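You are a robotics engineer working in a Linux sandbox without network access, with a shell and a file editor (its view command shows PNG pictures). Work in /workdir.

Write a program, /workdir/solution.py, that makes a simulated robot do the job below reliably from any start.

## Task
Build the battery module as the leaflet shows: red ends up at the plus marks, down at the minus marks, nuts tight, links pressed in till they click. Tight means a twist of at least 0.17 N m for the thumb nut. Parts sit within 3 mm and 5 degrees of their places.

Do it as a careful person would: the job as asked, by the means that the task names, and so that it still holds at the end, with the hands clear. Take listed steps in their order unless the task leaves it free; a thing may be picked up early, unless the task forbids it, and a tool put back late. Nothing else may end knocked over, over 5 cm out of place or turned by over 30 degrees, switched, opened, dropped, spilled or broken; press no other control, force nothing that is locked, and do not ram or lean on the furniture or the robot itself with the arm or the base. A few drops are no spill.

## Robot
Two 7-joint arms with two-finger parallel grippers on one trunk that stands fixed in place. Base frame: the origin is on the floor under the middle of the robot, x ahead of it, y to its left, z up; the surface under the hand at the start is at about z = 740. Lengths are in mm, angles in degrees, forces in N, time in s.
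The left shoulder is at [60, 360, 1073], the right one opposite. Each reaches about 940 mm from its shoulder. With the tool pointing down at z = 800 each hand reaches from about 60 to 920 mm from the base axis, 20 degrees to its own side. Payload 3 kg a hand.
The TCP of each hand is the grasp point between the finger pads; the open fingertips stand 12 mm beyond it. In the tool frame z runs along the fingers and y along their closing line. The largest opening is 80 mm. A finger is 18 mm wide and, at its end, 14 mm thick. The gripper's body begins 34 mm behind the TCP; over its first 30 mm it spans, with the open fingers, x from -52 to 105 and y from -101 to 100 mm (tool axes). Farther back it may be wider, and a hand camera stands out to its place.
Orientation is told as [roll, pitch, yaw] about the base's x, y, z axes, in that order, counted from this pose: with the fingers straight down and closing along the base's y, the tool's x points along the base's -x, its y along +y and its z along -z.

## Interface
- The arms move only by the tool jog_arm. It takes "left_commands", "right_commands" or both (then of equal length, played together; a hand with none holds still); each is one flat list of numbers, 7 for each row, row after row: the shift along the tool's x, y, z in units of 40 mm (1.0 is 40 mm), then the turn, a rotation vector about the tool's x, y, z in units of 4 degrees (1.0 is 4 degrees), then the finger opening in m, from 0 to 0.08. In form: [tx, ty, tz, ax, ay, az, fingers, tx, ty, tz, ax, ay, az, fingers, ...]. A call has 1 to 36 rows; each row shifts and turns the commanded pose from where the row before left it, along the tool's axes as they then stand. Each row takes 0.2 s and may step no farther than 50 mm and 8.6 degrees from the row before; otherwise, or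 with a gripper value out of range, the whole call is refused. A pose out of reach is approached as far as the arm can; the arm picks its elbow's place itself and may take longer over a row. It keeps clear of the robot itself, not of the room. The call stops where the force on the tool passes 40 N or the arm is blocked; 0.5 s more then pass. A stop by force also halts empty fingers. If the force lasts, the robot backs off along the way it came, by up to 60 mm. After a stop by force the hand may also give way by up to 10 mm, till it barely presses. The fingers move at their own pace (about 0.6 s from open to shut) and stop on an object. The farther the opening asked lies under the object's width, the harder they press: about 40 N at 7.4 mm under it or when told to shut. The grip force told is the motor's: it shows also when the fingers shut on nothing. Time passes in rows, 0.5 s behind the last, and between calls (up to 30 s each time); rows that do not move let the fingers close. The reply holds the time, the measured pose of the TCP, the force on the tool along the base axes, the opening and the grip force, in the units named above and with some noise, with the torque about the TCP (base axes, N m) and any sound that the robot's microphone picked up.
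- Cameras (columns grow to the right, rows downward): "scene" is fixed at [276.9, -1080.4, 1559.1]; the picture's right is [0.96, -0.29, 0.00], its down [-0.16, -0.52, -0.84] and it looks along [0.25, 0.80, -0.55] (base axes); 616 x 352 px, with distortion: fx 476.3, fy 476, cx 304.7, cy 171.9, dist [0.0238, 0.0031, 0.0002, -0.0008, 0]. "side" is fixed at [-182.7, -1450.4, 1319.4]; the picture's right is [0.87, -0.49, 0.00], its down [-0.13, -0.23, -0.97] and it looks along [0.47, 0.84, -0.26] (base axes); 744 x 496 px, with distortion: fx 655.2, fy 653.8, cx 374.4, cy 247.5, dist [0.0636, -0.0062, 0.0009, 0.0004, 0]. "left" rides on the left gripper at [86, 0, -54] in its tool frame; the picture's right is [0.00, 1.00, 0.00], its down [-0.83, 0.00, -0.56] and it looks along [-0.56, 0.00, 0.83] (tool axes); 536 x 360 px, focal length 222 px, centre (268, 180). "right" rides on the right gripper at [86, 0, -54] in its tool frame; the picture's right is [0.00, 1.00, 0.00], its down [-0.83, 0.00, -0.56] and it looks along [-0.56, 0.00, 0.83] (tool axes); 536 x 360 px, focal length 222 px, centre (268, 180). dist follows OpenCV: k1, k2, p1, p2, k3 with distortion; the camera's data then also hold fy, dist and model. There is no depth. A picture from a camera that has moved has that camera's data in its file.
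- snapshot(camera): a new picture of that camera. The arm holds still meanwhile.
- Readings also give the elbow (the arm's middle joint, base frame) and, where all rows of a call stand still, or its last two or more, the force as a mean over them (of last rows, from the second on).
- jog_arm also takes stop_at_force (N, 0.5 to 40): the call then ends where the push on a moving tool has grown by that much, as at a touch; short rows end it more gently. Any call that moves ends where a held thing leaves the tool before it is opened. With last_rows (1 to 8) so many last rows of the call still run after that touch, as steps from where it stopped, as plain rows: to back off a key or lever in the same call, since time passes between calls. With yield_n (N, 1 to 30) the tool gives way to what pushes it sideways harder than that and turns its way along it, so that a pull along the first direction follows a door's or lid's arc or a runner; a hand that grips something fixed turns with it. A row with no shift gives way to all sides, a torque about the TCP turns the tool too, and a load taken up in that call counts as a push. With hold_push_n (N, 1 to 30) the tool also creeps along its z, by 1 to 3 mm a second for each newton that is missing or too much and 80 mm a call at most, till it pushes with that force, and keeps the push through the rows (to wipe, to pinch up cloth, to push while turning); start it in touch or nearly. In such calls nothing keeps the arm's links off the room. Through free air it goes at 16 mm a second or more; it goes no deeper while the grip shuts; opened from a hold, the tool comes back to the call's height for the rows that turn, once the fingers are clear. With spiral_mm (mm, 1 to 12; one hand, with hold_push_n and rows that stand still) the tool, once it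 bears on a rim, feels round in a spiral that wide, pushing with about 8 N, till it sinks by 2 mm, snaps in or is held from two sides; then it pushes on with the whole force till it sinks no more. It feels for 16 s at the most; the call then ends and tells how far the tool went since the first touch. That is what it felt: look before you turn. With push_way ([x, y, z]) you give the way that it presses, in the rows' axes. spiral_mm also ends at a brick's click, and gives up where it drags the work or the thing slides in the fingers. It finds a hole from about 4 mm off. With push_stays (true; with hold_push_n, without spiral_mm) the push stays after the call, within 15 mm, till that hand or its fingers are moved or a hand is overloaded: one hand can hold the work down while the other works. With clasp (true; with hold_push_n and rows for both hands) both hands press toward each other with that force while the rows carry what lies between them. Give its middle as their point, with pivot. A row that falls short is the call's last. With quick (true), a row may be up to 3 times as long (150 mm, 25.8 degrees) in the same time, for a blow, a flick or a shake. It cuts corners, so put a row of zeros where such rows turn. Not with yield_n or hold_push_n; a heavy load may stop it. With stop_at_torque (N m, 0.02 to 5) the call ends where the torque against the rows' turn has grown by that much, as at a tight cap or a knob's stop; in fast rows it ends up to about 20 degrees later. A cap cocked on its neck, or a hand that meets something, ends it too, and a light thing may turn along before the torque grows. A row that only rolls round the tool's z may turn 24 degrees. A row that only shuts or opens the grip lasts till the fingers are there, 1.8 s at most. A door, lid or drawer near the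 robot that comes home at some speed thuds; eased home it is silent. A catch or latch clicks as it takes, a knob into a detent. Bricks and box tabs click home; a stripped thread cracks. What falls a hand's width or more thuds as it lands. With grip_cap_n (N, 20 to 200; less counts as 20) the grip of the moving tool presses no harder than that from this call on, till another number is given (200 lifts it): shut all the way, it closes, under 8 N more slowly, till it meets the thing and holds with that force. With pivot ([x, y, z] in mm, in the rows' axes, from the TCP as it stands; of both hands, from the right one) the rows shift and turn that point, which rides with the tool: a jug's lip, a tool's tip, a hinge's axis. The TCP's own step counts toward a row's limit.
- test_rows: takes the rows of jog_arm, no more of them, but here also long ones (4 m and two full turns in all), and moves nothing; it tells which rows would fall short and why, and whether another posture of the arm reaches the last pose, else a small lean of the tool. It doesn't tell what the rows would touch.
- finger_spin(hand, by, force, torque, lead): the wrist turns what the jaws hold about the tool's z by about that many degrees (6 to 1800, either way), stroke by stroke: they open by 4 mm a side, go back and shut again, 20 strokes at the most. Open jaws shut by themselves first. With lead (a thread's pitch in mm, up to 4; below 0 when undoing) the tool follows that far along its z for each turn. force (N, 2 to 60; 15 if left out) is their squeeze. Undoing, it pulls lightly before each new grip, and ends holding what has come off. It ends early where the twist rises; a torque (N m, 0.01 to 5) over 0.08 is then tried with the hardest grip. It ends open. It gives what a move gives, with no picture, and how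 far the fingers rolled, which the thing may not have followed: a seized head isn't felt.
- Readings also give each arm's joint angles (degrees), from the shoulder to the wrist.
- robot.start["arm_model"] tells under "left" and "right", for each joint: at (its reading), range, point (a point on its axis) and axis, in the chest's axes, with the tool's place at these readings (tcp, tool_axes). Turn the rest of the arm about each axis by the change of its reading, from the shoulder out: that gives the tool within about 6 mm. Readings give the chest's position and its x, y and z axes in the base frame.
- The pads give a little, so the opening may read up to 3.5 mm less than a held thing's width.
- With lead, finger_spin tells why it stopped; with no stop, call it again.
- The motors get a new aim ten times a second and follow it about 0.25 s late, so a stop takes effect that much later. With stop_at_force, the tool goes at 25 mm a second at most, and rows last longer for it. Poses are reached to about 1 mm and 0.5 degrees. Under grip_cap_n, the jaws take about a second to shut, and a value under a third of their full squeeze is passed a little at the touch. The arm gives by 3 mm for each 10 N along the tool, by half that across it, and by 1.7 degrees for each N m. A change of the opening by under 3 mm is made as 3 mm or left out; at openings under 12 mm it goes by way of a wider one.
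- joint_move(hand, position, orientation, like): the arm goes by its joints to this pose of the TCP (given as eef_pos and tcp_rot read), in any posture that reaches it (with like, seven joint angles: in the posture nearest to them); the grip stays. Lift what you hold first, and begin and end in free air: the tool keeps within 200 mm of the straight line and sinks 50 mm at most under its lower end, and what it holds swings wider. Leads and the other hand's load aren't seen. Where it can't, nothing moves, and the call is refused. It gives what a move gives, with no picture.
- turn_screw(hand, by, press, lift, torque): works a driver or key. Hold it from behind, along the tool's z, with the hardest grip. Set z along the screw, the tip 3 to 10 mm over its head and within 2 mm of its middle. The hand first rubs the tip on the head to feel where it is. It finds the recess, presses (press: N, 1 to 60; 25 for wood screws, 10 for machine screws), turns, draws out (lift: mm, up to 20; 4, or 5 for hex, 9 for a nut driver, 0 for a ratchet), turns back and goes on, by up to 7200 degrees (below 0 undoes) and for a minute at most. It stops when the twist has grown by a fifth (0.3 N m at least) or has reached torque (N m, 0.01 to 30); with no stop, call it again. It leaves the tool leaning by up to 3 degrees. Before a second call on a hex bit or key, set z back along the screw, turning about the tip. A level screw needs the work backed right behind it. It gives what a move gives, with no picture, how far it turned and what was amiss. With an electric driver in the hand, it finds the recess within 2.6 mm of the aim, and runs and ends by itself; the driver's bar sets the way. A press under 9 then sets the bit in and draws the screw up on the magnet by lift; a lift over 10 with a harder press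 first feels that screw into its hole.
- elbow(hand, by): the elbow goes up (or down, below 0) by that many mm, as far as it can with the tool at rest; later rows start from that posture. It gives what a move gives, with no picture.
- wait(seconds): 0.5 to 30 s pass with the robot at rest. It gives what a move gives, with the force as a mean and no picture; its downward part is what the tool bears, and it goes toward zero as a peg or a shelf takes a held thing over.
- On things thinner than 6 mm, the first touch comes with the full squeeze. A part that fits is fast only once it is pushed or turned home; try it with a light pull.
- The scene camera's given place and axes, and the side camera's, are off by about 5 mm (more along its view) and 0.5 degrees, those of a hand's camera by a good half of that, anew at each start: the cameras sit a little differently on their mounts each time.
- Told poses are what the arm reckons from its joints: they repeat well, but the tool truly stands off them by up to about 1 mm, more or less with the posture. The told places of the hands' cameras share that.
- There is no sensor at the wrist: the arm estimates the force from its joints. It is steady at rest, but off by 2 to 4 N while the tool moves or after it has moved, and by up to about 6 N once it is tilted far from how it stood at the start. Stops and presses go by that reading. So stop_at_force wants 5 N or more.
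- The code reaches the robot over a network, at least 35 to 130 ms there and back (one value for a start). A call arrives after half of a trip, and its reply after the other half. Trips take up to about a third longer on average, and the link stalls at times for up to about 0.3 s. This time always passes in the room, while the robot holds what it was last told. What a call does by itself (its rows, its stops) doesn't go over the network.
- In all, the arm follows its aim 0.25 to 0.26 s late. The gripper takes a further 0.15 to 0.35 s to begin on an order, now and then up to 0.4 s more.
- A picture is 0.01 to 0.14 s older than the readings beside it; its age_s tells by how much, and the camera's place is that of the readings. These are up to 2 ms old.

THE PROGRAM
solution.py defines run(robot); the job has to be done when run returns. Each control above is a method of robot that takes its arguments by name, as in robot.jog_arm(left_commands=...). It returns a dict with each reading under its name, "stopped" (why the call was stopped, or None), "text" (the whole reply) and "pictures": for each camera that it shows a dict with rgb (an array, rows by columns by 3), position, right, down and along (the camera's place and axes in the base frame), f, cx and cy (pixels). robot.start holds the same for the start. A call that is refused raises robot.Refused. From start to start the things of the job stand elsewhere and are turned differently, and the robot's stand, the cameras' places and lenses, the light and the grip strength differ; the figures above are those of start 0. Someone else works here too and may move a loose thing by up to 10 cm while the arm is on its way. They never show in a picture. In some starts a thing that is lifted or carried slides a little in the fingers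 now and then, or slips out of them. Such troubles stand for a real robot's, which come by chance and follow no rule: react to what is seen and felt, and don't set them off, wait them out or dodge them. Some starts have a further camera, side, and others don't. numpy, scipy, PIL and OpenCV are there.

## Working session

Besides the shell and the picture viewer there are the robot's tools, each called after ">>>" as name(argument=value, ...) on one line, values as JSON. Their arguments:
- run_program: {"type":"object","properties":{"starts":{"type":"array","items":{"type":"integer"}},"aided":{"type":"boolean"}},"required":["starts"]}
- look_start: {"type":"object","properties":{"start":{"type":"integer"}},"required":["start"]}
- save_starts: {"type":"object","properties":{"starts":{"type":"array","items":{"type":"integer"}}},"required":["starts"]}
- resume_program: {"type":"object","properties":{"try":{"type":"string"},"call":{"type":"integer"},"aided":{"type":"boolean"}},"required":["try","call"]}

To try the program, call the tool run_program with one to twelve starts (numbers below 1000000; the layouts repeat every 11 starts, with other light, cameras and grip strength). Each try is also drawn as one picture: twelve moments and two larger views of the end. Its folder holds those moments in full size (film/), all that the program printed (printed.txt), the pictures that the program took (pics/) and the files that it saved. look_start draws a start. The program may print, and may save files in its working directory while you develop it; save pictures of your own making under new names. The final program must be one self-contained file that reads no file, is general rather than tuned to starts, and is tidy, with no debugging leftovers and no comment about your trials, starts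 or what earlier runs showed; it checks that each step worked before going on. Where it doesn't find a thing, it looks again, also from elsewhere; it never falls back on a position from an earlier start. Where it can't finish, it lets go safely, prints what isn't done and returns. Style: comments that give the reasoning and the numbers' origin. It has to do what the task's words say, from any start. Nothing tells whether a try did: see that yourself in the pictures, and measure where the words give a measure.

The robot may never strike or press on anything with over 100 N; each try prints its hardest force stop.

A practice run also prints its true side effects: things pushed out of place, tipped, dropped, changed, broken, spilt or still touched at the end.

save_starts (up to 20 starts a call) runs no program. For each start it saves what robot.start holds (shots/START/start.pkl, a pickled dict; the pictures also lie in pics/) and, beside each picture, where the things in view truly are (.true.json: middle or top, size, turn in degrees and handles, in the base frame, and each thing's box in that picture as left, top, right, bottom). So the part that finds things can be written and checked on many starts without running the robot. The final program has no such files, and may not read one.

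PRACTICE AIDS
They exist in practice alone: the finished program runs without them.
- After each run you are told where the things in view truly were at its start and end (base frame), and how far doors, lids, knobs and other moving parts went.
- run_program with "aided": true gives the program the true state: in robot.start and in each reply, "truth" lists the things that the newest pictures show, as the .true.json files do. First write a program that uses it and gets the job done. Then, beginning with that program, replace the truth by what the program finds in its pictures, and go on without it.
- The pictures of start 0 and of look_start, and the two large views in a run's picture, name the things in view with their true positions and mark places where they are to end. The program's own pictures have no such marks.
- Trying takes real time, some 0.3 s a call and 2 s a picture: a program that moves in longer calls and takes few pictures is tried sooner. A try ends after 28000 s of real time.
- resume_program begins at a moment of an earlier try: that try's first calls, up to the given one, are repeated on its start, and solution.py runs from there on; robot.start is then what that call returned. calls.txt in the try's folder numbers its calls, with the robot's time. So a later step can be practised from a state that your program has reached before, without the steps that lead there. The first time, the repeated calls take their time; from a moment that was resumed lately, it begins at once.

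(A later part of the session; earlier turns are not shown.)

```bash
cd /workdir && cat src/f_job.py
```

```text
# ---------------------------------------------------------------- the job

# Where each hand camera looks from (x, y to its own side, z, yaw, pitch), well above the
# cells and short of the leaflet. The second set looks behind what hid a part from the first.
LOOKOUTS = [[(540, 330, 1000, 0, 10), (760, 330, 980, 0, 10), (660, 90, 980, 0, 10)],
            [(420, 150, 980, 0, 0), (640, 150, 930, -70, 0), (700, 260, 930, 60, 0), (620, 470, 980, 0, 10)]]
# How far the tool may lean while it seats a part. A nut is spun about the tool's axis.
SEATING_LEAN = {CELL: 31, FRAME: 22, NUT: 2, LINK: 22}
TWIST = 0.26  # N m asked of the wrist: half as much again as the 0.17 that counts as tight


class Goal:
    """A part's seat in the holder. Coming down, it first meets something `entry` mm higher."""

    def __init__(self, name, shape, frame, entry):
        self.name, self.shape, self.pose, self.entry = name, shape, frame, entry

    def height(self, frame):
        return frame[2, 3] - self.pose[2, 3]

    def seats(self):
        """The poses in which a part may have come to rest on its way in."""
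        return raised(self.pose, np.arange(0, self.entry - 2, 3.5))

    def guides(self, frame):
        """Whether a part with this pose has entered its seat, if not all the way."""
        level = raised(frame, -self.height(frame))
        return apart(self.shape, level, self.pose) < 5 and -4 < self.height(frame) < self.entry - 3


class Job:
    def __init__(self, robot):
        self.robot = robot
        self.arms = [Arm(robot, side) for side in ("left", "right")]
        self.holder, self.goals = None, []
        self.scenery, self.built, self.loose = [], [], []  # leaflet and racks; parts in place; the others

    def things(self, but=None):
        return [t for t in [self.holder] + self.scenery + self.built + self.loose if t and t is not but]

    def cloud(self, but=None):
        return np.vstack([np.zeros((0, 3))] + [thing.cloud() for thing in self.things(but)])

    def park(self, but=None):
        for arm in self.arms:
            if arm is not but and size(arm.miss(arm.home)) > 20:
                arm.go(*route(arm, arm.home, arm.width, self.cloud()))
                arm.unwind()

    def travel(self, arm, end, opening=None):
        """Bring a hand to a pose through free air; the other one leaves the work first."""
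        self.park(but=arm)
        way = route(arm, end, max(arm.width, opening or 0), self.cloud())
        if len(way) > 1 and opening is not None:  # the fingers open only once they are up
            arm.reach(way.pop(0))
        arm.reach(*way, opening=opening, rest=1)
        if arm.contorted and angle(end[:3, 2], -EZ) > 40:
            raise Trouble("the wrist would hang too low")

    # ---- looking

    def pictures(self, lookouts):
        views = []
        for arm in sorted(self.arms, key=lambda a: a.aim[2, 3]):
            for x, y, z, yaw, pitch in lookouts:
                self.travel(arm, pose([x, y * arm.sign, z], tool_axes(yaw * arm.sign, pitch)), 80)
                views.append(arm.look())
        return views

    def learn_holder(self):
        """Find the holder and the leaflet, and calibrate both hands. Returns the pictures."""
        views = [View(self.robot.start["pictures"][arm.side], arm) for arm in self.arms]
        for lookouts in LOOKOUTS:
            views += self.pictures(lookouts)
            for arm in self.arms:
                arm.mount = mount_from_pads([view for view in views if view.arm is arm][:2])
            for view in views:
                view.cover([])
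            found = find(holder_shape(), views) + find(LEAFLET, views)
            if len(found) == 2 and plus_marks(views, found[0]).sum() == 3:
                break
        else:
            raise Trouble("the holder with its marks and the leaflet are not found")
        holder = self.holder = found[0]
        holder.pose[:3, :3] = squared(holder.pose[:3, :3])
        self.scenery = found[1:]
        plus = plus_marks(views, holder)
        holder.shape = holder_shape(np.where(plus, "red", "white"))
        seen = []
        for arm in self.arms[::-1]:
            close = []
            for yaw in (0, 75, -75):
                place = [*holder.place[:2] + [-25, 45 * arm.sign], TABLE + 145]
                self.travel(arm, pose(place, tool_axes(yaw * arm.sign)), 80)
                close.append(arm.look())
            own = [view for view in views if view.arm is arm]
            for view in own:
                view.cover([])
            seen.append((arm, close, calibrate(arm, own + close, holder)))
        middle = np.mean([frame for _, _, frame in seen], 0)
        holder.pose = pose([*middle[:2, 3], TABLE], Rotation.from_matrix(middle[:3, :3]).as_matrix())
        for arm, close, frame in seen:
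            arm.correct(holder.place - frame[:3, 3], close)
            log('calib', arm.side, arm.mount, arm.bias, arm.lead, holder.place)  #DEV
        self.list_goals(plus)
        return views + [close[0] for _, close, _ in seen]

    def list_goals(self, plus):
        """The leaflet's steps, in order. Heights are of each part's middle over the table."""
        def goal(name, shape, x, z, entry, axes=UPRIGHT):
            return Goal(name, shape, self.holder.pose @ pose([x, 0, z], axes), entry)

        self.goals = [goal(f"cell {6 - k}", CELL, SLOTS[k], 49, 17, UPRIGHT if plus[k] else INVERTED)
                      for k in sorted(range(6), key=lambda k: (not plus[k], -k))]
        self.goals.append(goal("top frame", FRAME, 0, 83.2, 32))
        self.goals += [goal(f"{side} thumb nut", NUT, x, 98.8, 17) for side, x in zip(("right", "left"), STUDS)]
        self.goals += [goal(f"link {k}-{k + 1}", LINK, x, 96.2, 6) for k, x in ((1, 52), (3, 0), (5, -52))]

    def search(self, views):
        """Find all that is not built in yet; returns whether every part is accounted for."""
        self.scenery = [thing for thing in self.scenery if thing.shape is LEAFLET]
        self.loose = []
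        for view in views:
            view.cover(self.things())
        for shape in (FRAME, RACK, CELL, RACK, LINK, NUT):  # racks and cells hide each other
            if shape is RACK:
                self.scenery += find(RACK, views, 3 - len(self.scenery))
            else:
                left = [goal for goal in self.goals if goal.shape is shape]
                self.loose += find(shape, views, len(left), left[0].seats() if self.goals[0] in left else ())
        LOGSURVEY(self, views)  #DEV
        return len(self.loose + self.built) == sum(PARTS.values())

    def survey(self, views=()):
        views = list(views)
        for lookouts in LOOKOUTS[bool(views):]:
            if views and self.search(views):
                return
            views += self.pictures(lookouts)
        self.search(views)

    def look_closely(self, arm, part):
        """Renew a part's pose from a picture; someone may have moved it meanwhile."""
        view = arm.look(self.things(part))
        quality, frame = renewed(part.shape, view, part.pose)
        LOGLOOK('close', view, part, quality, frame)  #DEV
        if quality < 0.55:
            found = find(part.shape, [view])
            if not found:
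                raise Trouble(f"the {part.shape.name} is not where it was")
            frame = found[0].pose
            LOGLOOK('refound', view, part, quality, frame)  #DEV
        part.pose = frame

    def look_at_load(self, arm):
        """Renew the grasp from a picture. The pads leave the part free to slide in their
        plane and to turn about their closing line, but no more. A link shows the camera
        only its end, which tells too little; its seat is found by feel."""
        if arm.part.shape is LINK:
            return
        view, part = arm.look(self.things()), arm.part
        expected = view.tool @ np.linalg.inv(arm.grasp)
        share, frame = refine(part.shape, [view], expected, [2, 0.2, 2, 0.3, 3, 0.3], (10, 6, 3, 2, 2), view.tool)
        LOGLOAD(view, part, share, expected, frame)  #DEV
        if share > 0.4 and np.abs(carry(frame - expected, part.shape.corners)).max() > 2.5:
            arm.grasp = np.linalg.inv(frame) @ view.tool

    # ---- planning

    def spots(self, part, goal, axes, height):
        """Targets on free table before the holder. Near is good, and so is a place from
        which an arm can go on to the goal."""
        grid = np.array([[x, y, TABLE + height] for x in range(380, 700, 40) for y in range(-400, 401, 40)], float)
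        free = cKDTree(self.cloud(part)[:, :2]).query(grid[:, :2])[0] - part.shape.lever
        onward = np.min([arm.strain(pose(grid, DOWN)) + arm.strain(pose(goal.pose[:3, 3], DOWN)).clip(max=30)
                         for arm in self.arms], 0)
        costs = (onward + 0.2 * np.maximum(60 - free, 0)
                 + 0.01 * sum(np.linalg.norm(grid - place, axis=1) for place in (part.place, goal.pose[:3, 3])))
        best = np.argsort(np.where(free > 15, costs, 1000 - free))[:24]
        yaws = turn(np.arange(0, 360, 30)[:, None] * EZ) @ squared(axes)
        return Targets(pose(grid[best, None], yaws).reshape(-1, 4, 4), np.repeat(costs[best], len(yaws)))

    def stages(self, part, frame):
        """Where a part with this pose may be brought, the most helpful first, each after its
        rank: the seat, then the table, by how far the part would still have to be turned over."""
        shape = part.shape
        goal = next(goal for goal in self.goals if goal.shape is shape)
        up = goal.pose[:3, 2]
        if goal is self.goals[0] and angle(frame[:3, 2], up) < 8:
            seats = twins(shape, goal.pose)
            yield -1, Targets(seats, np.zeros(len(seats)), SEATING_LEAN[shape])
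        if shape in (NUT, LINK) and goal.guides(frame):
            return  # it may be fast already, so it must not be pulled
        rests = {round(angle(axes[:, 2], up) / 90): (axes, height) for axes, height, _ in shape.rests}
        for rank, (axes, height) in sorted(rests.items(), key=first):
            for spin in (0, 180) if rank == 1 else (0,):
                yield rank, self.spots(part, goal, axes @ turn(spin * EZ), height)

    def plan(self, part):
        """The next move for a part, if there is one. A stop on the table must open the way to
        a better stage; failing that, any stop will do, and failing that, a drag."""
        cloud = self.cloud(part)

        def in_reach(move):
            self.park(but=move.arm)
            return move.arm.reaches(move.way())

        def leads_on(move, rank=np.inf):
            better = list(itertools.takewhile(lambda stage: stage[0] < rank, self.stages(part, move.target)))
            there = Thing(part.shape, move.target)
            return not better or any(best_move(self.arms, there, targets, cloud, bool) for _, targets in better)

        fallback = None
        for rank, targets in self.stages(part, part.pose):
            for _ in range(8):
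                move = best_move(self.arms, part, targets, cloud, in_reach)
                if not move:
                    break
                move.seats = rank < 0
                if move.seats or leads_on(move, rank):
                    return move
                fallback = fallback or move
                targets.costs[[apart(LINK, move.target, other) < 45 and angle(move.target[:3, 0], other[:3, 0]) < 40
                               for other in targets.poses]] = np.inf
        if fallback or part.shape is CELL or part.cloud()[:, 2].max() > TABLE + 30:
            return fallback
        return next((move for move in drags(self.arms, part, cloud) if leads_on(move) and in_reach(move)), None)

    def choose(self, goal):
        """The part to move next, with its move. First come those that have strayed onto the
        holder, and, while the module is low, those that it would wall in against the leaflet.
        Then of the goal's kind the one that needs the least turning over and is nearest."""
        def local(points):
            return carry(np.linalg.inv(self.holder.pose), points)[..., :2]

        def behind(part):
            along, across = local(part.place[None])[0]
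            return across < -40 and abs(along) < 200

        def effort(part):
            turns = round(angle(part.pose[:3, 2], goal.pose[:3, 2]) / 90)
            return turns, not behind(part), np.linalg.norm(part.place - goal.pose[:3, 3])

        strayed = [part for part in self.loose if np.all(abs(local(part.cloud())) < [111, 18], 1).any()]
        walled = [part for part in self.loose if goal.shape is CELL and part.shape is not CELL and behind(part)]
        suited = sorted((part for part in self.loose if part.shape is goal.shape), key=effort)
        for part in strayed + walled + suited:
            move = self.plan(part)
            if move:
                return part, move
        raise Trouble(f"no {goal.shape.name} " + ("can be taken" if suited else "is found"))

    # ---- moving parts

    def approach(self, part, move):
        """Look at the part from just above the grasp. Returns the move, or the one that replaces
        it, once the part is seen to lie as that move expects."""
        for _ in range(5):
            LOGMOVE(move, part, move.seats)  #DEV
            self.travel(move.arm, raised(move.pick, 45), move.opening)
            self.look_closely(move.arm, part)
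            if move.follow(part, self.cloud(part)):
                return move
            move = self.plan(part)
            if not move:
                break
        raise Trouble(f"no sure grasp is found for the {part.shape.name}")

    def drag(self, part, move):
        """The pads grip better than the table does, so a part that they press on follows them."""
        arm = move.arm
        arm.reach(raised(move.pick, 45), opening=move.opening)
        arm.reach(raised(move.pick, 8), stop_at_force=10)
        arm.go(raised(move.pick, -3), stop_at_force=6, step=2)
        arm.push(8, pose(move.target[:3, 3] - part.place) @ arm.aim, step=8)
        part.pose = move.target
        arm.reach(raised(arm.aim, 45))

    def take(self, part, move):
        arm = move.arm
        arm.reach(raised(move.pick, 45), opening=move.opening)
        arm.reach(raised(move.pick, 20), stop_at_force=10)
        arm.reach(move.pick, stop_at_force=10, step=5)
        arm.go(opening=0, rest=2)
        if abs(arm.width - move.width) > 4.5:
            arm.go(opening=max(move.opening, arm.width + RELEASE), rest=3)
            raise Trouble(f"the fingers missed the {part.shape.name}")
        # Closing has drawn the part to the middle between the pads, and square with them.
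        grasp = move.grasp @ np.linalg.inv(move.pick) @ arm.tool
        closing = move.grasp[:3, 1]
        arm.part, arm.grasp = part, pose(grasp[:3, 3] - ((grasp - move.grasp)[:3, 3] @ closing) * closing,
                                         turn(swing(grasp[:3, 1], closing)) @ grasp[:3, :3])
        self.loose.remove(part)

    def let_go(self, arm, frame):
        """Open the fingers a little and rise, leaving the part at this pose."""
        part, arm.part = arm.part, None
        part.pose = frame
        self.loose.append(part)
        arm.go(opening=arm.width + RELEASE, rest=3)
        arm.reach(raised(arm.aim, 20), step=10)
        arm.reach(raised(arm.aim, 25), rest=1)
        return part

    def set_down(self, arm, target):
        self.travel(arm, raised(target @ arm.grasp, 40))
        self.look_at_load(arm)
        tool = target @ arm.grasp
        if not arm.go(raised(tool, 8), stop_at_force=10):
            arm.go(raised(tool, -1), stop_at_force=6, step=2)
        self.let_go(arm, target)

    def fit_in(self, arm, goal, seat):
        """Lower the held part into its seat, feeling for the way in if it meets a rim."""
        arm.clicked = False
        if not goal.guides(arm.load):
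            self.travel(arm, raised(seat @ arm.grasp, goal.entry + 14))
            self.look_at_load(arm)
            for height in (10, 6, 3):  # each step takes out half of what friction left over
                if arm.go(raised(seat @ arm.grasp, goal.entry + height), rest=1, stop_at_force=10):
                    break
        arm.go(raised(arm.aim, -goal.height(arm.load) - 3), stop_at_force=8, step=3)
        LOGFIT('fit_in', arm, goal, seat @ arm.grasp)  #DEV
        if goal.height(arm.load) > (9 if goal.shape is NUT else 2.2):  # a nut's thread begins 7 mm up
            arm.push(10, spiral_mm=4)
            LOGFIT('spiral', arm, goal, seat @ arm.grasp)  #DEV
        if goal.height(arm.load) > goal.entry - 3 and goal.shape is not LINK:  # for a link, the click tells
            raise Trouble("the way in is not found")

    def tighten(self, arm, goal):
        """Spin the nut down its thread (1 mm pitch, some 6 turns) and twist it tight."""
        part, arm.part = arm.part, None
        part.pose = goal.pose
        self.loose.append(part)
        for spins in range(7):
            stopped = arm.call("finger_spin", hand=arm.side, by=750, force=25, torque=TWIST, lead=1.0)
            arm.aim, arm.opening = arm.tool, arm.width
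            log('  spun', arm.tool[:3, 3], arm.wrist_angles(arm.tool)[1])  #DEV
            # The tool sinks faster than the nut; it must not come to rub on the frame.
            place = [*goal.pose[:2, 3], max(arm.aim[2, 3], goal.pose[2, 3] + 8.5)]
            arm.reach(pose(place, tool_axes(arm.wrist_angles(arm.aim)[1])))
            if (stopped or spins >= 2) and self.twist(arm):
                break
        else:
            raise Trouble("the nut does not get tight")
        arm.reach(raised(arm.aim, 40))
        return part

    def twist(self, arm):
        """Turn the nut with the hardest grip; returns whether it withstood the twist twice
        running. The wrist's estimate is off by up to 0.15 N m, so once is not proof."""
        start, held = pose(arm.aim[:3, 3], tool_axes(arm.middle_yaw(arm.aim) + 30)), 0
        for _ in range(5):
            arm.reach(start)
            arm.go(opening=0, rest=2)
            stopped = arm.go(start @ pose(axes=turn(45 * EZ)), twist=3, stop_at_torque=TWIST + 0.05)
            held = held + 1 if stopped and angle(arm.tool[:3, 0], start[:3, 0]) < 15 else 0
            log('  twist', bool(stopped), '%.1f' % angle(arm.tool[:3, 0], start[:3, 0]), arm.reply[arm.side + '_finger_force'])  #DEV
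            arm.go(opening=36, rest=2)
            if held == 2:
                return True
        return False

    def press(self, arm, goal):
        """Push the link ever harder until it clicks. Push fits take 30 N at most, so one that
        stays silent under that, though it is down, has clicked before."""
        for force in (14, 21, 26, 30):
            if not arm.clicked:
                arm.push(force)
                log('  pushed', force, 'left %.2f' % goal.height(arm.load), arm.clicked)  #DEV
        arm.push(3)  # takes the aim back up, which the push has drawn far down
        if not arm.clicked and goal.height(arm.load) > 1.5:
            raise Trouble("the link does not click")
        self.let_go(arm, goal.pose)

    def check(self, arm, part, goal):
        """Make sure in a picture that the part has stayed in its seat, and is all the way down."""
        view = arm.look(self.things(part))
        quality, frame = max((judge(part.shape, [view], seat, SEATED) for seat in goal.seats()), key=first)
        LOGLOOK('check', view, Thing(part.shape, goal.pose), quality, frame)  #DEV
        if quality < 0.5 or size(frame[:3, 3] - goal.pose[:3, 3]) > 3.5:
            raise Trouble(f"the {part.shape.name} is not seen down in its seat")
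        self.loose.remove(part)
        self.built.append(part)

    def fill(self, goal):
        for _ in range(12):
            MARK()  #DEV
            if any(arm.contorted for arm in self.arms):
                self.park()
            part, move = self.choose(goal)
            move = self.approach(part, move)
            if not move.width:
                self.drag(part, move)
                continue
            self.take(part, move)
            arm = move.arm
            if not move.seats:
                self.set_down(arm, move.target)
                continue
            self.fit_in(arm, goal, move.target)
            MARK()  #DEV
            if goal.shape is NUT:
                self.tighten(arm, goal)
            elif goal.shape is LINK:
                self.press(arm, goal)
            else:
                self.let_go(arm, goal.pose)
            return self.check(arm, part, goal)
        raise Trouble("no part can be brought there")

    def withdraw(self):
        """Put down what a hand still holds, and take both hands out of the work."""
        for arm in self.arms:
            if arm.part:
                arm.reach(raised(arm.aim, 30))
                arm.part.pose = arm.load
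                options = [targets for rank, targets in self.stages(arm.part, arm.load) if rank >= 0]
                cost, target = min((targets.best(arm, arm.grasp, arm.width, self.cloud()) for targets in options), key=first)
                if target is None:  # no way of resting suits this grasp, so it is put down as it hangs
                    target = pose(options[0].poses[0, :3, 3], arm.load[:3, :3])
                    target = raised(target, TABLE - carry(target, arm.part.shape.corners)[:, 2].min())
                self.set_down(arm, target)
            elif arm.opening < arm.width - 2:  # shut on a part that stays where it is
                arm.go(opening=arm.width + RELEASE, rest=3)
        self.park()

    def work(self):
        """Go through the goals in order; after a trouble, look at everything anew."""
        troubles = 0
        while self.goals:
            try:
                if troubles:
                    self.withdraw()
                    self.survey()
                self.fill(self.goals[0])
                self.goals.pop(0)
                troubles = 0
                for arm in self.arms:
                    arm.mishaps.clear()
            except Trouble as trouble:
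                print(f"{self.goals[0].name}: {trouble}")
                log('TROUBLE', trouble)  #DEV
                for arm in self.arms:
                    arm.mishaps.append(arm.aim)
                troubles += 1
                if troubles > 5:
                    raise Trouble("six tries have failed")


def run(robot):
    job = Job(robot)
    try:
        job.survey(job.learn_holder())
        job.work()
        print("The battery module is built.")
    except Trouble as trouble:
        print(f"Giving up: {trouble}. Not done:", ", ".join(goal.name for goal in job.goals) or "everything")
    for _ in range(2):
        try:
            return job.withdraw()
        except Trouble as trouble:
            print("The hands are not clear:", trouble)
```

```bash
cd /workdir && cat src/z_dev.py; cat w/build.sh; cat w/res.py; cat w/dg.py; cat w/rnd.py
```

```text
# ======== DEV
import pickle, time, traceback
np.set_printoptions(precision=2, suppress=True, linewidth=200)
_LOG = open('log.txt', 'w'); _N = [0]; _JOB = [None]; _CLOCK = [0]
def log(*a): print('%6.1f' % _CLOCK[0], *a, file=_LOG, flush=True)
def DBG(*a): log('     cand', *a)
def _ypr(T):
    return '%s tilt %.1f yaw %.1f' % (T[:3, 3].round(1), angle(T[:3, 2], EZ), np.degrees(np.arctan2(T[1, 0], T[0, 0])))
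def LOGGO(arm, miss, options):
    r = arm.reply; _CLOCK[0] = r['clock']
    heard = [l for l in r['text'].split('\n') if 'heard' in l]
    if np.linalg.norm(miss[:3]) > 2.5 and not r['stopped'] and not options: log('    MISS', short(r), r[arm.side + '_joint angles'])
    log('    go', arm.side[0], arm.tool[:3, 3].round(1), np.round(r[arm.side + '_tcp_rot']), 'miss', miss.round(1), 'w %.1f' % arm.width, 'F', np.round(r[arm.side + '_ft_force']), 'j', [round(j) for j in arm.joints[4:]], options or '', (r['stopped'] or '')[:70], heard or '')
def _draw(v, things, name, sc=2, cols=((0, 255, 0), (255, 0, 255))):
    im = cv2.resize(np.ascontiguousarray(v.rgb[:, :, ::-1]).astype(np.uint8), None, fx=sc, fy=sc, interpolation=cv2.INTER_CUBIC)
    for t, col in things:
        eye = np.linalg.inv(t.pose) @ v.camera
        for p in t.shape.prisms:
            q = v.project(carry(t.pose, p.corners))
            if q[:, 2].min() < 10 or p.facing * (eye[2, 3] - p.z[0]) < 0: continue
            h = cv2.convexHull(((q[:, :2] + .5) * sc - .5).astype(np.float32))
            cv2.polylines(im, [np.round(h * 16).astype(np.int32)], True, cols[col], 1, cv2.LINE_AA, 4)
    _N[0] += 1
    cv2.imwrite('v%03d_%s.jpg' % (_N[0], name), cv2.rotate(im, cv2.ROTATE_180), [1, 90])
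    return _N[0]
def _keep(n, view, **more):
    a = view.arm
    pickle.dump(dict(pic=view.picture, side=a.side, mount=a.mount, bias=a.bias, width=view.opening, table=a.table_colour,
                     things=[(t.shape.name, t.pose) for t in _JOB[0].things()], **more), open('d%03d.pkl' % n, 'wb'))
def LOGSURVEY(job, views):
    for t in job.things(): log('  found', t.shape.name, _ypr(t.pose))
    for v in views: _keep(_draw(v, [(t, 0) for t in job.things()], 'survey', 1), v, kind='survey')
def LOGLOOK(tag, view, part, quality, frame):
    n = _draw(view, [(part, 1), (Thing(part.shape, frame), 0)], tag)
    _keep(n, view, kind=tag, shape=part.shape.name, before=part.pose, after=frame)
    log('  %s#%d' % (tag, n), part.shape.name, 'q %.2f' % quality, _ypr(frame), 'moved', (frame - part.pose)[:3, 3].round(1))
def LOGLOAD(view, part, share, expected, frame):
    n = _draw(view, [(Thing(part.shape, expected), 1), (Thing(part.shape, frame), 0)], 'load')
    _keep(n, view, kind='load', shape=part.shape.name, before=expected, after=frame)
    R = view.tool[:3, :3]
    log('  load#%d' % n, part.shape.name, 'share %.2f' % share, 'shift(tool)', (R.T @ (frame - expected)[:3, 3]).round(2), 'turn', (R.T @ rotvec(frame[:3, :3] @ expected[:3, :3].T)).round(2))
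def LOGFIT(tag, arm, goal, tool): log(' ', tag, goal.name, 'left %.1f' % goal.height(arm.load), (arm.tool - tool)[:2, 3], short(arm.reply)[:200] if tag == 'spiral' else '')
def TIGHT(job, arm, goal): pass
def PRESS(job, arm, goal): pass
def LOGMOVE(move, part, seat):
    a = move.arm; place = move.target @ move.grasp
    f = lambda T: '%s lean %.0f yaw %.0f' % (T[:3, 3].round(1), angle(T[:3, 2], -EZ), a.wrist_angles(T)[1])
    log('  move', a.side, part.shape.name, 'pick', f(move.pick), 'open', move.opening, '->', 'SEAT' if seat else 'table', f(place))
_View_init = View.__init__
def _vi(self, picture, arm): self.picture = picture; _View_init(self, picture, arm)
View.__init__ = _vi
_Job_init = Job.__init__
def _ji(self, robot): _JOB[0] = self; _Job_init(self, robot)
Job.__init__ = _ji
def _state(job):
    f = lambda L: [(t.shape.name, t.pose) for t in L]
    return dict(arms=[(a.mount, a.bias, a.lead, a.table_colour, a.aim, a.opening, a.grasp) for a in job.arms], holder=job.holder and job.holder.pose,
                scenery=f(job.scenery), built=f(job.built), loose=f(job.loose), held=[a.part and a.part.shape.name for a in job.arms], goals=len(job.goals))
def _restore(job, st):
    SH = {s.name: s for s in (CELL, FRAME, NUT, LINK, RACK, LEAFLET)}
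    f = lambda L: [Thing(SH[n], p) for n, p in L]
    for a, v, h in zip(job.arms, st['arms'], st.get('held', [None, None])):
        a.mount, a.bias, a.lead, a.table_colour, a.aim, a.opening, a.grasp = v
        if h: a.part = Thing(SH[h], a.tool @ np.linalg.inv(a.grasp))
    plus = np.array([0, 1, 0, 1, 0, 1], bool)
    job.holder = Thing(holder_shape(np.where(plus, 'red', 'white')), st['holder'])
    job.scenery, job.built, job.loose = f(st['scenery']), f(st['built']), f(st['loose'])
    job.list_goals(plus); job.goals = job.goals[len(job.built):]
_STATES = {}; _CALLS = [0]
def MARK():
    _STATES[_CALLS[0]] = _state(_JOB[0]); pickle.dump(_STATES, open('states.pkl', 'wb')); log('MARK call', _CALLS[0])
class _Proxy:
    def __init__(self, r): self._r = r; self.start = r.start; self.Refused = r.Refused
    def __getattr__(self, name):
        def call(**k):
            _CALLS[0] += 1
            if _CALLS[0] > LIMIT: raise SystemExit
            r = getattr(self._r, name)(**k)
            if name not in ('jog_arm', 'snapshot', 'test_rows') or 'hold_push_n' in k or 'fell short' in r['text'] or 'short by' in r['text'] and name == 'jog_arm':
                _CLOCK[0] = r.get('clock', _CLOCK[0]); log('    TEXT', name, short(r))
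            return r
        return call
def short(r): return ' | '.join(l for l in r['text'].split('\n') if not l.startswith(('left_', 'right_', 'chest', 'clock')))
LIMIT = 1500
RESUME = None
_run = run
def run(robot):
    t = time.time(); robot = _Proxy(robot)
    try:
        if RESUME:
            import base64
            _CALLS[0] = RESUME[0]
            job = Job(robot); _restore(job, pickle.loads(base64.b64decode(RESUME[1])))
            resumed(job)
        else: _run(robot)
    except SystemExit: log('EXIT')
    except Exception: log(traceback.format_exc()); print(traceback.format_exc()[-400:])
    MARK()
    log('wall %.0f cpu %.0f' % (time.time() - t, time.process_time()))
def resumed(job): job.work()
#!/bin/bash
# build.sh dev|final [extra tail]
cd /workdir/src
if [ "$1" = final ]; then cat a_head.py b_shapes.py c_vision.py d_arm.py e_plan.py f_job.py | grep -v '#DEV$' > ../solution.py
else cat a_head.py b_shapes.py c_vision.py d_arm.py e_plan.py f_job.py z_dev.py $2 > ../solution.py; fi
python3 -m py_compile ../solution.py && wc -l ../solution.py
# res.py run call [tail.py]  -> builds solution.py for resume
import sys,pickle,base64,os,subprocess
run,call=sys.argv[1],int(sys.argv[2])
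d=f'/workdir/runs/{run}/'
if os.path.exists(d+'states.pkl'):
    S=pickle.load(open(d+'states.pkl','rb')); st=S[call]
else: st=pickle.load(open(d+'state.pkl','rb'))
t=f'\nRESUME=({call},{base64.b64encode(pickle.dumps(st))!r})\nLIMIT={call}+700\n'+(open(sys.argv[3]).read() if len(sys.argv)>3 else '')
open('/workdir/w/tail.py','w').write(t)
subprocess.run(['/workdir/w/build.sh','dev','/workdir/w/tail.py'])
import sys; sys.argv=['x','a','b']
exec(open('/workdir/w/dry.py').read().split("if __name__")[0])
import pickle
S=pickle.load(open('/workdir/runs/017_start5/states.pkl','rb')); print(sorted(S)[:12])
def job_at(st):
    job=Job(R()); f=lambda L:[Thing(SH[n],p) for n,p in L]
    job.holder=Thing(holder_shape(),st['holder']); job.scenery,job.built,job.loose=f(st['scenery']),f(st['built']),f(st['loose'])
    job.list_goals(np.array([0,1,0,1,0,1],bool)); job.goals=job.goals[len(job.built):]; job.park=lambda but=None:0
    return job
rng=np.random.default_rng(0)
for call in [c for c in sorted(S) if c in (30,49)]+[sorted(S)[7]]:
    job=job_at(S[call]); part=max((t for t in job.loose if t.shape is LINK),key=lambda t:t.place[0]); P=part.pose
    print(call,len(job.built),part.place,[ (t.shape.name,t.place.round()) for t in job.scenery+job.loose if size(t.place-part.place)<200])
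    for k in range(5):
        part.pose=nudged(P,rng.normal(size=6)*[2,2,0,0,0,4]*(k>0)); t=time.time()
        D=list(drags(job.arms,part,job.cloud(part)))
        print('  ',k,len(D),[(m.arm.side[0],*(m.target[:2,3]-part.place[:2]).round().tolist()) for m in D][:8],'%.1f'%(time.time()-t), bool(job.plan(part)))
import sys; ARGS=sys.argv[1:]; sys.argv=['x','a','b']
exec(open('/workdir/w/dry.py').read().split("if __name__")[0])
def layout(seed):
    g=np.random.default_rng(seed); job=Job(R()); job.park=lambda but=None:0
    h=np.array([g.choice([670,720,770]),g.choice([-100,-50,0,50]),TABLE],float)
    job.holder=Thing(holder_shape(),pose(h,turn(90*EZ)))
    job.scenery=[Thing(RACK,pose(h+[x,235,0],turn(90*EZ))) for x in (-80,30)]
    def gap(t,others):
        a=t.cloud(); a=a[a[:,2]<TABLE+45][:,:2]; 
        b=np.vstack([carry(o.pose,np.vstack([p.skin(5)[:,:3] for p in o.shape.solids if p.colour!='table'])) for o in others]); b=b[b[:,2]<TABLE+75]
        return cKDTree(b[:,:2]).query(a)[0].min()
    while True:
        t=Thing(LEAFLET,pose(h+[g.uniform(108,178),g.uniform(-105,55),0],turn(g.uniform(-14,14)*EZ)@ON_SIDE))
        if gap(Thing(LEAFLET,t.pose),job.things())>5: job.scenery.insert(0,t); break
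    for x,y in ((-80,193),(30,193),(30,277)): job.loose.append(Thing(CELL,pose(h+[x,y,40],INVERTED)))
    for sh,n,c,r in ((FRAME,1,(-110,0),200),(CELL,3,(-40,190),230),(LINK,3,(-60,-130),180),(NUT,2,(-50,-255),180)):
        for _ in range(n):
            while True:
                d=g.uniform(-r,r,2)
                if size(d)>r: continue
                ax,z,_=sh.rests[1 if sh is LINK and g.random()<.1 else 0]
                t=Thing(sh,pose(h+[*(d+c),z],turn(g.uniform(0,360)*EZ)@ax))
                loc=carry(np.linalg.inv(job.scenery[0].pose),t.cloud())
                if ((loc[:,0]>-12)&(abs(loc[:,2])<222)).any() or np.hypot(*t.place[:2])>990 or t.cloud()[:,0].min()<330: continue
                if gap(t,job.things())>12: job.loose.append(t); break
    job.list_goals(np.array([0,1,0,1,0,1],bool))
    return job
def solve(job,out):
    n=0
    while job.goals:
        goal=job.goals[0]
        for _ in range(12):
            part,move=job.choose(goal); a=move.arm; place=move.target@move.grasp; n+=1
            for o in job.arms:
                if o is not a: o.aim=route(o,o.home,40,job.cloud())[-1]
            route(a,raised(move.pick,45),move.opening,job.cloud()); a.aim=move.pick
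            if move.width:
                a.part,a.grasp=part,move.grasp; route(a,raised(place,40),move.width,job.cloud(part))
            else: out.append('drag '+part.shape.name)
            a.aim=raised(place,45); a.part=None; part.pose=move.target
            if move.seats: job.loose.remove(part); job.built.append(part); break
        else: raise Trouble('12 moves')
        job.goals.pop(0)
    return n
if __name__=='__main__':
  for seed in (range(int(ARGS[0]),int(ARGS[1])) if ARGS[-1]!='l' else map(int,ARGS[:-1])):
    job=layout(seed); t=time.time(); out=[]
    try: n=solve(job,out); print(seed,'ok',n,out,'%.0fs'%(time.time()-t),flush=True)
    except Trouble as e:
        g=job.goals[0]
        print(seed,'FAIL',g.name,e,out,job.holder.place[:2],[(p.place-job.holder.place)[:2].round().tolist() for p in job.loose if p.shape is g.shape],'%.0fs'%(time.time()-t),flush=True)
```

```bash
cd /workdir && ls runs | tail -15; ls runs/018_start17 | head -30; grep -n "hardest" -r runs/018_start*/*.txt | head -30; grep -n -B12 -A10 "force on the tool\|40 N" runs/018_start17/log.txt | cut -c1-260 | head -80
```

```text
017_start6
017_start7
017_start8
017_start9
018_start11
018_start12
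018_start13
018_start14
018_start15
018_start16
018_start17
018_start18
018_start19
018_start20
018_start21
calls.txt
d001.pkl
d002.pkl
d003.pkl
d004.pkl
d005.pkl
d006.pkl
d007.pkl
d008.pkl
d009.pkl
d010.pkl
d011.pkl
d012.pkl
d013.pkl
d014.pkl
d015.pkl
d016.pkl
d017.pkl
d018.pkl
d019.pkl
d020.pkl
d021.pkl
d022.pkl
d023.pkl
d024.pkl
d025.pkl
d026.pkl
d027.pkl
d028.pkl
d029.pkl
runs/018_start17/log.txt:104: 114.1     TEXT jog_arm right joints allow a turn about the tool's z of: [130.0, -250.0] | stops so far: 1, the hardest at 40 N | stopped in row 3 (right hand): the force on the tool passed its limit at 40 N (the readings are from after the stop); the commanded pose is now the measured one
runs/018_start17/log.txt:109: 119.7     TEXT joint_move stops so far: 1, the hardest at 40 N
runs/018_start17/log.txt:125: 142.1     MISS left joints allow a turn about the tool's z of: [150.0, -220.0] | stops so far: 1, the hardest at 40 N [13.9, 56.2, 30.7, 77.2, -47.0, 61.3, -60.2]
runs/018_start17/log.txt:147: 164.2     MISS left joints allow a turn about the tool's z of: [210.0, -150.0] | stops so far: 1, the hardest at 40 N [17.0, 58.5, 27.6, 72.5, -28.1, 53.0, -11.1]
runs/018_start17/log.txt:154: 171.0     TEXT joint_move stops so far: 1, the hardest at 40 N
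runs/018_start17/log.txt:175: 196.3     MISS right joints allow a turn about the tool's z of: [180.0, -250.0] | stops so far: 1, the hardest at 40 N [-52.1, -44.5, 38.0, 153.8, 27.9, 66.5, -35.0]
runs/018_start17/log.txt:177: 197.9     MISS right joints allow a turn about the tool's z of: [180.0, -250.0] | stops so far: 1, the hardest at 40 N [-52.2, -44.3, 38.1, 153.7, 27.7, 66.5, -34.9]
runs/018_start17/log.txt:179: 199.4     TEXT joint_move stops so far: 1, the hardest at 40 N
runs/018_start17/log.txt:195: 221.2     MISS left joints allow a turn about the tool's z of: [180.0, -190.0] | stops so far: 1, the hardest at 40 N [3.2, 65.2, 47.5, 73.3, -49.0, 62.3, -33.7]
runs/018_start17/log.txt:202: 231.6     TEXT joint_move stops so far: 1, the hardest at 40 N
runs/018_start17/log.txt:218: 253.0     MISS right joints allow a turn about the tool's z of: [210.0, -170.0] | stops so far: 1, the hardest at 40 N [-16.9, 51.1, 44.9, 98.8, -45.7, 50.3, -41.6]
runs/018_start17/log.txt:225: 260.6     TEXT joint_move stops so far: 1, the hardest at 40 N
runs/018_start17/log.txt:242: 283.5     MISS left joints allow a turn about the tool's z of: [170.0, -160.0] | stops so far: 1, the hardest at 40 N [9.5, 75.7, 56.1, 59.0, -50.3, 58.4, -35.2]
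runs/018_start17/log.txt:244: 285.1     MISS left joints allow a turn about the tool's z of: [170.0, -160.0] | stops so far: 1, the hardest at 40 N [9.4, 75.7, 56.1, 59.0, -50.2, 58.4, -35.2]
runs/018_start17/log.txt:250: 295.9     TEXT joint_move hardest press of base, trunk or arm so far: 120 N | stops so far: 2, the hardest at 40 N
runs/018_start17/log.txt:295: 319.0     TEXT joint_move hardest press of base, trunk or arm so far: 120 N | stops so far: 2, the hardest at 40 N
runs/018_start17/log.txt:300: 330.7     TEXT joint_move hardest press of base, trunk or arm so far: 120 N | stops so far: 2, the hardest at 40 N
runs/018_start17/log.txt:336: 380.2     TEXT jog_arm right joints allow a turn about the tool's z of: [140.0, -230.0] | hardest press of base, trunk or arm so far: 120 N | stops so far: 2, the hardest at 40 N
runs/018_start17/log.txt:338: 381.1     MISS right joints allow a turn about the tool's z of: [140.0, -230.0] | hardest press of base, trunk or arm so far: 120 N | stops so far: 2, the hardest at 40 N [-21.2, 50.4, 20.5, 85.5, -21.3, 48.0, 6.5]
runs/018_start17/log.txt:340: 382.7     MISS right joints allow a turn about the tool's z of: [140.0, -230.0] | hardest press of base, trunk or arm so far: 120 N | stops so far: 2, the hardest at 40 N [-21.2, 50.4, 20.5, 85.5, -21.3, 48.1, 6.5]
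runs/018_start17/log.txt:381: 472.1     TEXT finger_spin hardest press of base, trunk or arm so far: 120 N | stops so far: 2, the hardest at 40 N | fingers rolled: 750.0 | strokes: 5
runs/018_start17/log.txt:384: 532.1     TEXT finger_spin hardest press of base, trunk or arm so far: 120 N | stops so far: 2, the hardest at 40 N | fingers rolled: 750.0 | strokes: 6
runs/018_start17/log.txt:387: 591.3     TEXT finger_spin hardest press of base, trunk or arm so far: 120 N | stops so far: 2, the hardest at 40 N | fingers rolled: 683.0 | strokes: 7 | stopped: the twist at the wrist rose to the torque asked for
runs/018_start17/log.txt:415: 648.7     TEXT finger_spin hardest press of base, trunk or arm so far: 120 N | stops so far: 2, the hardest at 40 N | fingers rolled: 57.0 | strokes: 4 | stopped: the twist at the wrist rose to the torque asked for
runs/018_start17/log.txt:443: 720.8     TEXT finger_spin hardest press of base, trunk or arm so far: 120 N | stops so far: 2, the hardest at 40 N | fingers rolled: 209.0 | strokes: 4 | stopped: the twist at the wrist rose to the torque asked for
runs/018_start17/log.txt:475: 801.0     TEXT finger_spin hardest press of base, trunk or arm so far: 120 N | stops so far: 2, the hardest at 40 N | fingers rolled: 750.0 | strokes: 6
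runs/018_start17/log.txt:478: 852.7     TEXT finger_spin hardest press of base, trunk or arm so far: 120 N | stops so far: 2, the hardest at 40 N | fingers rolled: 750.0 | strokes: 6
runs/018_start17/log.txt:481: 910.8     TEXT finger_spin hardest press of base, trunk or arm so far: 120 N | stops so far: 2, the hardest at 40 N | fingers rolled: 686.0 | strokes: 7 | stopped: the twist at the wrist rose to the torque asked for
runs/018_start17/log.txt:546: 992.9     TEXT jog_arm right joints allow a turn about the tool's z of: [200.0, -180.0] | hardest press of base, trunk or arm so far: 120 N | stops so far: 2, the hardest at 40 N
runs/018_start17/log.txt:549: 994.3     TEXT jog_arm right joints allow a turn about the tool's z of: [200.0, -180.0] | heard: snap | hardest press of base, trunk or arm so far: 120 N | stops so far: 2, the hardest at 40 N
91-  67.8   found link [ 467.8 -193.9  747.4] tilt 93.3 yaw 159.5
92-  67.8   found thumb nut [ 588.2 -376.   748.3] tilt 0.7 yaw 46.6
93-  67.8   found thumb nut [ 446.2 -261.2  748.2] tilt 0.4 yaw -25.7
94-  67.8 MARK call 33
95- 101.1     go l [ 399.7  429.4 1049.5] [-0. -0. -0.] miss [-0.3 -0.6 -0.5 -0.3 -0.1 -0.1] w 80.0 F [1. 1. 1.] j [21, 63, -29]   
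96- 102.0     TEXT joint_move 
97- 102.0   move right top frame pick [ 755.2 -238.3  766.8] lean 0 yaw 0 open 80 -> table [ 766.4 -417.9  766.8] lean 0 yaw 0
98- 105.8     go r [ 756.5 -239.   820.2] [0. 0. 0.] miss [ 1.3 -0.8  0.2  0.   0.   0.1] w 80.0 F [1. 1. 1.] j [-22, 48, 22]   
99- 106.9     go r [ 755.6 -238.   811.9] [0. 0. 0.] miss [0.4 0.2 0.1 0.  0.  0.1] w 80.0 F [0. 1. 0.] j [-22, 48, 22]   
100- 106.9   close#11 top frame q 0.94 [ 755.1 -192.3  747.5] tilt 0.1 yaw 93.5 moved [-0.1 -0.   0.2]
101- 108.9     go r [ 755.6 -238.   812. ] [ 0. -0.  0.] miss [ 0.5  0.3  0.   0.  -0.1  0.1] w 80.0 F [0. 1. 0.] j [-22, 48, 22]   
102- 111.0     go r [ 755.1 -238.6  774.5] [ 0.  0. -0.] miss [-0.  -0.3 -0.5 -0.   0.  -0.4] w 80.0 F [1. 1. 0.] j [-23, 45, 23] {'stop_at_force': 10}  
103: 113.0     go r [ 755.5 -238.6  767.5] [ 0.  0. -0.] miss [ 0.4 -0.3  3.5  0.   0.1 -0.4] w 80.0 F [-0.  1.  1.] j [-23, 45, 23] {'stop_at_force': 6} stopped in row 6 (right hand): the force on the tool changed by as muc 
104: 114.1     TEXT jog_arm right joints allow a turn about the tool's z of: [130.0, -250.0] | stops so far: 1, the hardest at 40 N | stopped in row 3 (right hand): the force on the tool passed its limit at 40 N (the readings are from after the stop); the comm
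105: 114.1     go r [ 755.8 -249.8  767.4] [ 0.  0. -0.] miss [-11.  168.4   0.1  -0.   -0.   -0.1] w 80.0 F [-0.  3.  2.] j [-23, 45, 22] {'hold_push_n': 8, 'push_way': [-0.001745328365898309, -0.0, 0.9999984769132877]} stopped in row 3 (right hand): the forc
106- 115.2     go r [ 755.7 -248.9  813.2] [ 0.  0. -0.] miss [-0.1  0.9  0.8 -0.  -0.1  0.1] w 80.0 F [0. 2. 2.] j [-22, 48, 21]   
107- 115.2 MARK call 44
108- 118.9     go r [ 399.8 -429.9 1049.2] [ 0. -0.  0.] miss [-0.2  0.1 -0.8  0.2 -0.1  0. ] w 80.0 F [ 1.  1. -0.] j [11, 60, -21]   
109: 119.7     TEXT joint_move stops so far: 1, the hardest at 40 N
110- 119.7   move left cell pick [799.8  96.9 804.1] lean 15 yaw -165 open 37 -> SEAT [669.3 -34.9 818. ] lean 15 yaw -120
111- 124.8     go l [799.4  97.1 849. ] [   0.   15. -165.] miss [-0.5  0.2 -0.1 -0.1 -0.1 -0.1] w 36.8 F [-1.  1.  1.] j [-51, 51, -119]   
112- 124.8   close#12 cell q 0.76 [800.4  96.6 775. ] tilt 0.0 yaw 92.0 moved [ 0.6 -0.2 -0.1]
113- 125.9     go l [799.9  96.1 849.1] [   0.   15. -165.] miss [-0.5 -0.6  0.1 -0.1 -0.1 -0. ] w 36.8 F [0. 1. 1.] j [-51, 51, -119]   
114- 127.5     go l [801.   96.9 824.4] [   0.   15. -165.] miss [ 0.6  0.2  0.4 -0.1 -0.1 -0. ] w 36.8 F [-1.  1.  0.] j [-52, 49, -119] {'stop_at_force': 10}  
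115- 129.1     go l [801.2  96.7 803.4] [  -0.   15. -165.] miss [ 0.8  0.  -0.6  0.1  0.2 -0. ] w 36.8 F [-1. -0.  1.] j [-52, 49, -119] {'stop_at_force': 10}  
116- 130.7     go l [801.2  96.7 803.6] [  -0.   15. -165.] miss [ 0.4  0.  -0.1  0.1  0.1 -0. ] w 20.6 F [-1. -0.  1.] j [-52, 49, -119]   
117- 134.6     go l [669.5 -34.5 848.6] [  -0.   15. -120.] miss [-0.2 -0.3 -0.   0.1  0.2  0.1] w 20.6 F [-0. -0. -1.] j [-46, 64, -61]   
118- 134.6   load#13 cell share 0.83 shift(tool) [0.22 0.01 0.14] turn [-0.1  -0.8  -0.02]
119- 135.8     go l [669.5 -34.5 844.2] [  -0.   15. -120.] miss [-0.2 -0.3 -0.4  0.2  0.1  0.1] w 20.6 F [-0.  0.  1.] j [-46, 64, -61] {'stop_at_force': 10}  
120- 136.8     go l [669.7 -34.1 840.7] [   0.   15. -120.] miss [ 0.   0.1  0.1 -0.1 -0.3  0. ] w 20.6 F [-1.  0.  0.] j [-46, 63, -61] {'stop_at_force': 10}  
121- 137.8     go l [669.8 -34.2 837.7] [   0.   15. -120.] miss [ 0.1  0.   0.1 -0.1 -0.3  0. ] w 20.6 F [-1.  1.  1.] j [-46, 63, -61] {'stop_at_force': 10}  
122- 140.0     go l [670.2 -33.8 817.6] [   0.   15. -120.] miss [ 0.5  0.4  3.  -0.  -0.   0. ] w 20.6 F [-1.  2.  7.] j [-47, 61, -60] {'stop_at_force': 8}  
123- 140.0   fit_in cell 1 left -0.0 [0.5 0.4] 
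124- 140.0 MARK call 59
125: 142.1     MISS left joints allow a turn about the tool's z of: [150.0, -220.0] | stops so far: 1, the hardest at 40 N [13.9, 56.2, 30.7, 77.2, -47.0, 61.3, -60.2]
126- 142.1     go l [670.  -34.  817.6] [   0.   15. -120.] miss [ 0.3  0.2  3.  -0.  -0.   0. ] w 29.6 F [1. 1. 1.] j [-47, 61, -60]   
127- 143.1     go l [670.  -33.9 834.8] [   0.   15. -120.] miss [ 0.3  0.3  0.2 -0.  -0.   0. ] w 29.6 F [-1.  1.  1.] j [-46, 62, -61]   
128- 144.1     go l [669.9 -33.9 859.8] [   0.   15. -120.] miss [ 0.   0.2  0.1 -0.  -0.   0. ] w 29.6 F [1. 0. 0.] j [-45, 64, -62]   
129- 144.1   check#14 cell q 0.69 [670.  -35.2 788.4] tilt 0.7 yaw 90.0 moved [ 0.6 -0.3 -0.6]
130- 144.1 MARK call 63
131- 144.1   move left cell pick [552.1  41.2 803.9] lean 3 yaw -120 open 37 -> SEAT [669.4 -86.9 818. ] lean 3 yaw -60
132- 145.3     go l [670.4 -33.2 879.9] [   0.   15. -120.] miss [ 0.5  0.8 -0.1  0.1  0.2  0.1] w 29.6 F [-1.  0.  0.] j [-44, 66, -63]   
133- 147.3     go l [552.7  41.4 849.7] [  -0.   -3. -120.] miss [0.6 0.2 0.8 0.  0.1 0.2] w 36.8 F [-0.  1.  1.] j [-33, 40, -66]   
134- 147.3   close#15 cell q 0.76 [552.8  41.6 775. ] tilt 0.0 yaw -75.0 moved [0.6 0.4 0.1]
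135- 148.4     go l [552.7  41.3 849.7] [  -0.   -3. -120.] miss [-0.1 -0.3  0.7  0.1  0.1 -0.3] w 36.8 F [0. 0. 1.] j [-33, 41, -67]   
136- 150.2     go l [552.9  41.1 823.8] [  -0.   -3. -120.] miss [ 0.1 -0.5 -0.2  0.   0.1  0.1] w 36.8 F [-1.  1.  1.] j [-35, 38, -65] {'stop_at_force': 10}  
137- 151.6     go l [553.2  41.7 803.5] [  -0.   -3. -120.] miss [ 0.4  0.1 -0.5  0.   0.1  0.2] w 36.8 F [-1.  0.  1.] j [-37, 37, -64] {'stop_at_force': 10}  
138- 153.0     go l [553.2  41.7 803.5] [  -0.   -3. -120.] miss [ 0.2  0.1 -0.2  0.   0.   0.1] w 20.9 F [-1.  0.  1.] j [-37, 37, -64]   
139- 156.9     go l [668.9 -86.5 848.3] [  0.  -3. -60.] miss [-0.3  0.1 -0.2 -0.  -0.4  0. ] w 20.9 F [-1. -0. -0.] j [-28, 54, -11]   
140- 156.9   load#16 cell share 0.86 shift(tool) [ 0.26 -0.09  0.24] turn [-0.04 -0.36  0.01]
141- 158.2     go l [668.9 -86.5 845. ] [ -0.  -3. -60.] miss [-0.3  0.1  0.5 -0.1  0.3 -0.1] w 20.9 F [-0. -0.  1.] j [-27, 55, -12] {'stop_at_force': 10}  
142- 159.2     go l [669.  -86.6 840.8] [ -0.  -3. -60.] miss [-0.2 -0.   0.3 -0.1  0.3 -0.1] w 20.9 F [-1.  2. -0.] j [-27, 54, -11] {'stop_at_force': 10}  
143- 160.1     go l [669.8 -87.7 837.9] [  0.  -3. -60.] miss [ 0.6 -1.1  0.4  0.3 -0.1 -0.1] w 20.9 F [-1.  0.  1.] j [-28, 54, -11] {'stop_at_force': 10}  
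144- 162.3     go l [669.6 -86.8 817.4] [  0.  -3. -60.] miss [ 0.1  0.3  3.1  0.1 -0.  -0. ] w 20.9 F [-2.  1.  5.] j [-28, 53, -11] {'stop_at_force': 8}  
145- 162.3   fit_in cell 3 left -0.1 [ 0.38 -0.22] 
146- 162.3 MARK call 77
147: 164.2     MISS left joints allow a turn about the tool's z of: [210.0, -150.0] | stops so far: 1, the hardest at 40 N [17.0, 58.5, 27.6, 72.5, -28.1, 53.0, -11.1]
148- 164.2     go l [669.6 -86.8 817.4] [  0.  -3. -60.] miss [ 0.1  0.3  3.1  0.1 -0.  -0. ] w 29.9 F [-0. -0.  1.] j [-28, 53, -11]   
149- 165.2     go l [669.7 -87.  834.4] [  0.  -3. -60.] miss [ 0.2  0.1  0.1  0.1 -0.  -0. ] w 29.9 F [ 0.  2. -0.] j [-28, 54, -11]   
150- 166.1     go l [669.4 -87.6 860. ] [  0.  -3. -60.] miss [-0.2 -0.5  0.6  0.1 -0.  -0. ] w 29.9 F [-0. -1.  1.] j [-27, 56, -12]   
151- 166.1   check#17 cell q 0.77 [669.3 -86.3 789.9] tilt 0.7 yaw 90.0 moved [-0.1  0.6  0.9]
152- 166.1 MARK call 81
153- 169.9     go l [ 399.4  429.5 1047.9] [-0. -0. -0.] miss [-0.6 -0.5 -2.1 -0.2 -0.1 -0.1] w 29.9 F [-1.  1.  0.] j [9, 60, -19]   
154: 171.0     TEXT joint_move stops so far: 1, the hardest at 40 N
155- 171.0   move right cell pick [ 494.9 -120.9  803.9] lean 0 yaw -0 open 37 -> SEAT [ 669.4 -138.9  818. ] lean 0 yaw 90
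156- 173.7     go r [ 495.6 -120.1  848.5] [-0. -0. -0.] miss [ 0.7  0.7 -0.5 -0.2 -0.1 -0.1] w 37.4 F [-0.  1. -0.] j [-24, 30, 46]   
157- 173.7   close#18 cell q 0.85 [ 494.8 -120.7  775. ] tilt 0.0 yaw 38.0 moved [-0.1  0.1  0.1]
158- 174.8     go r [ 495.2 -120.4  849.2] [-0. -0. -0.] miss [ 0.4  0.3  0.2 -0.1 -0.1 -0.1] w 37.4 F [-0.  2. -1.] j [-24, 30, 46]   
159- 176.4     go r [ 494.9 -120.2  824.1] [-0. -0. -0.] miss [ 0.1  0.5  0.1 -0.1 -0.1 -0.1] w 37.4 F [1. 0. 1.] j [-29, 27, 49] {'stop_at_force': 10}  
160- 178.0     go r [ 495.1 -120.7  804.3] [-0. -0. -0.] miss [ 0.3 -0.   0.3 -0.1 -0.1 -0.1] w 37.4 F [0. 1. 1.] j [-34, 26, 53] {'stop_at_force': 10}  
161- 179.4     go r [ 495.  -120.7  804.4] [-0. -0.  0.] miss [ 0.1 -0.   0.2 -0.  -0.1  0.4] w 20.6 F [1. 1. 1.] j [-34, 26, 52]   
162- 183.7     go r [ 669.4 -138.1  849.3] [-0. -0. 90.] miss [-0.   0.5 -0.1  0.4 -0.2 -0.2] w 20.6 F [-0.  1. -1.] j [-42, 50, -45]   
163- 183.7   load#19 cell share 0.90 shift(tool) [0.26 0.06 0.24] turn [-0.11 -0.64 -0.01]
164- 184.9     go r [ 669.3 -138.1  845.4] [ 0. -0. 90.] miss [-0.1  0.5 -0.   0.1  0.   0.2] w 20.6 F [0. 1. 0.] j [-43, 50, -45] {'stop_at_force': 10}  
165- 185.9     go r [ 669.4 -138.7  841.2] [ 0. -0. 90.] miss [-0.  -0.1 -0.2  0.1  0.   0.2] w 20.6 F [0. 1. 0.] j [-43, 50, -45] {'stop_at_force': 10}  
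166- 186.9     go r [ 669.3 -139.1  838.7] [ 0. -0. 90.] miss [-0.1 -0.5  0.3  0.1  0.   0.2] w 20.6 F [ 0.  2. -0.] j [-43, 50, -45] {'stop_at_force': 10}  
167: 189.4     go r [ 669.5 -138.4  818.3] [ 0. -0. 90.] miss [0.1 0.4 3.  0.  0.  0.1] w 20.6 F [-0.  1.  1.] j [-44, 48, -44] {'stop_at_force': 8} stopped in row 8 (right hand): the force on the tool changed by as muc 
168- 189.4   fit_in cell 5 left -0.1 [0.08 0.19] 
169- 189.4 MARK call 96
170- 190.8     go r [ 669.5 -138.4  818.3] [ 0. -0. 90.] miss [0. 0. 0. 0. 0. 0.] w 29.6 F [-0.  2.  1.] j [-44, 48, -44]   
```

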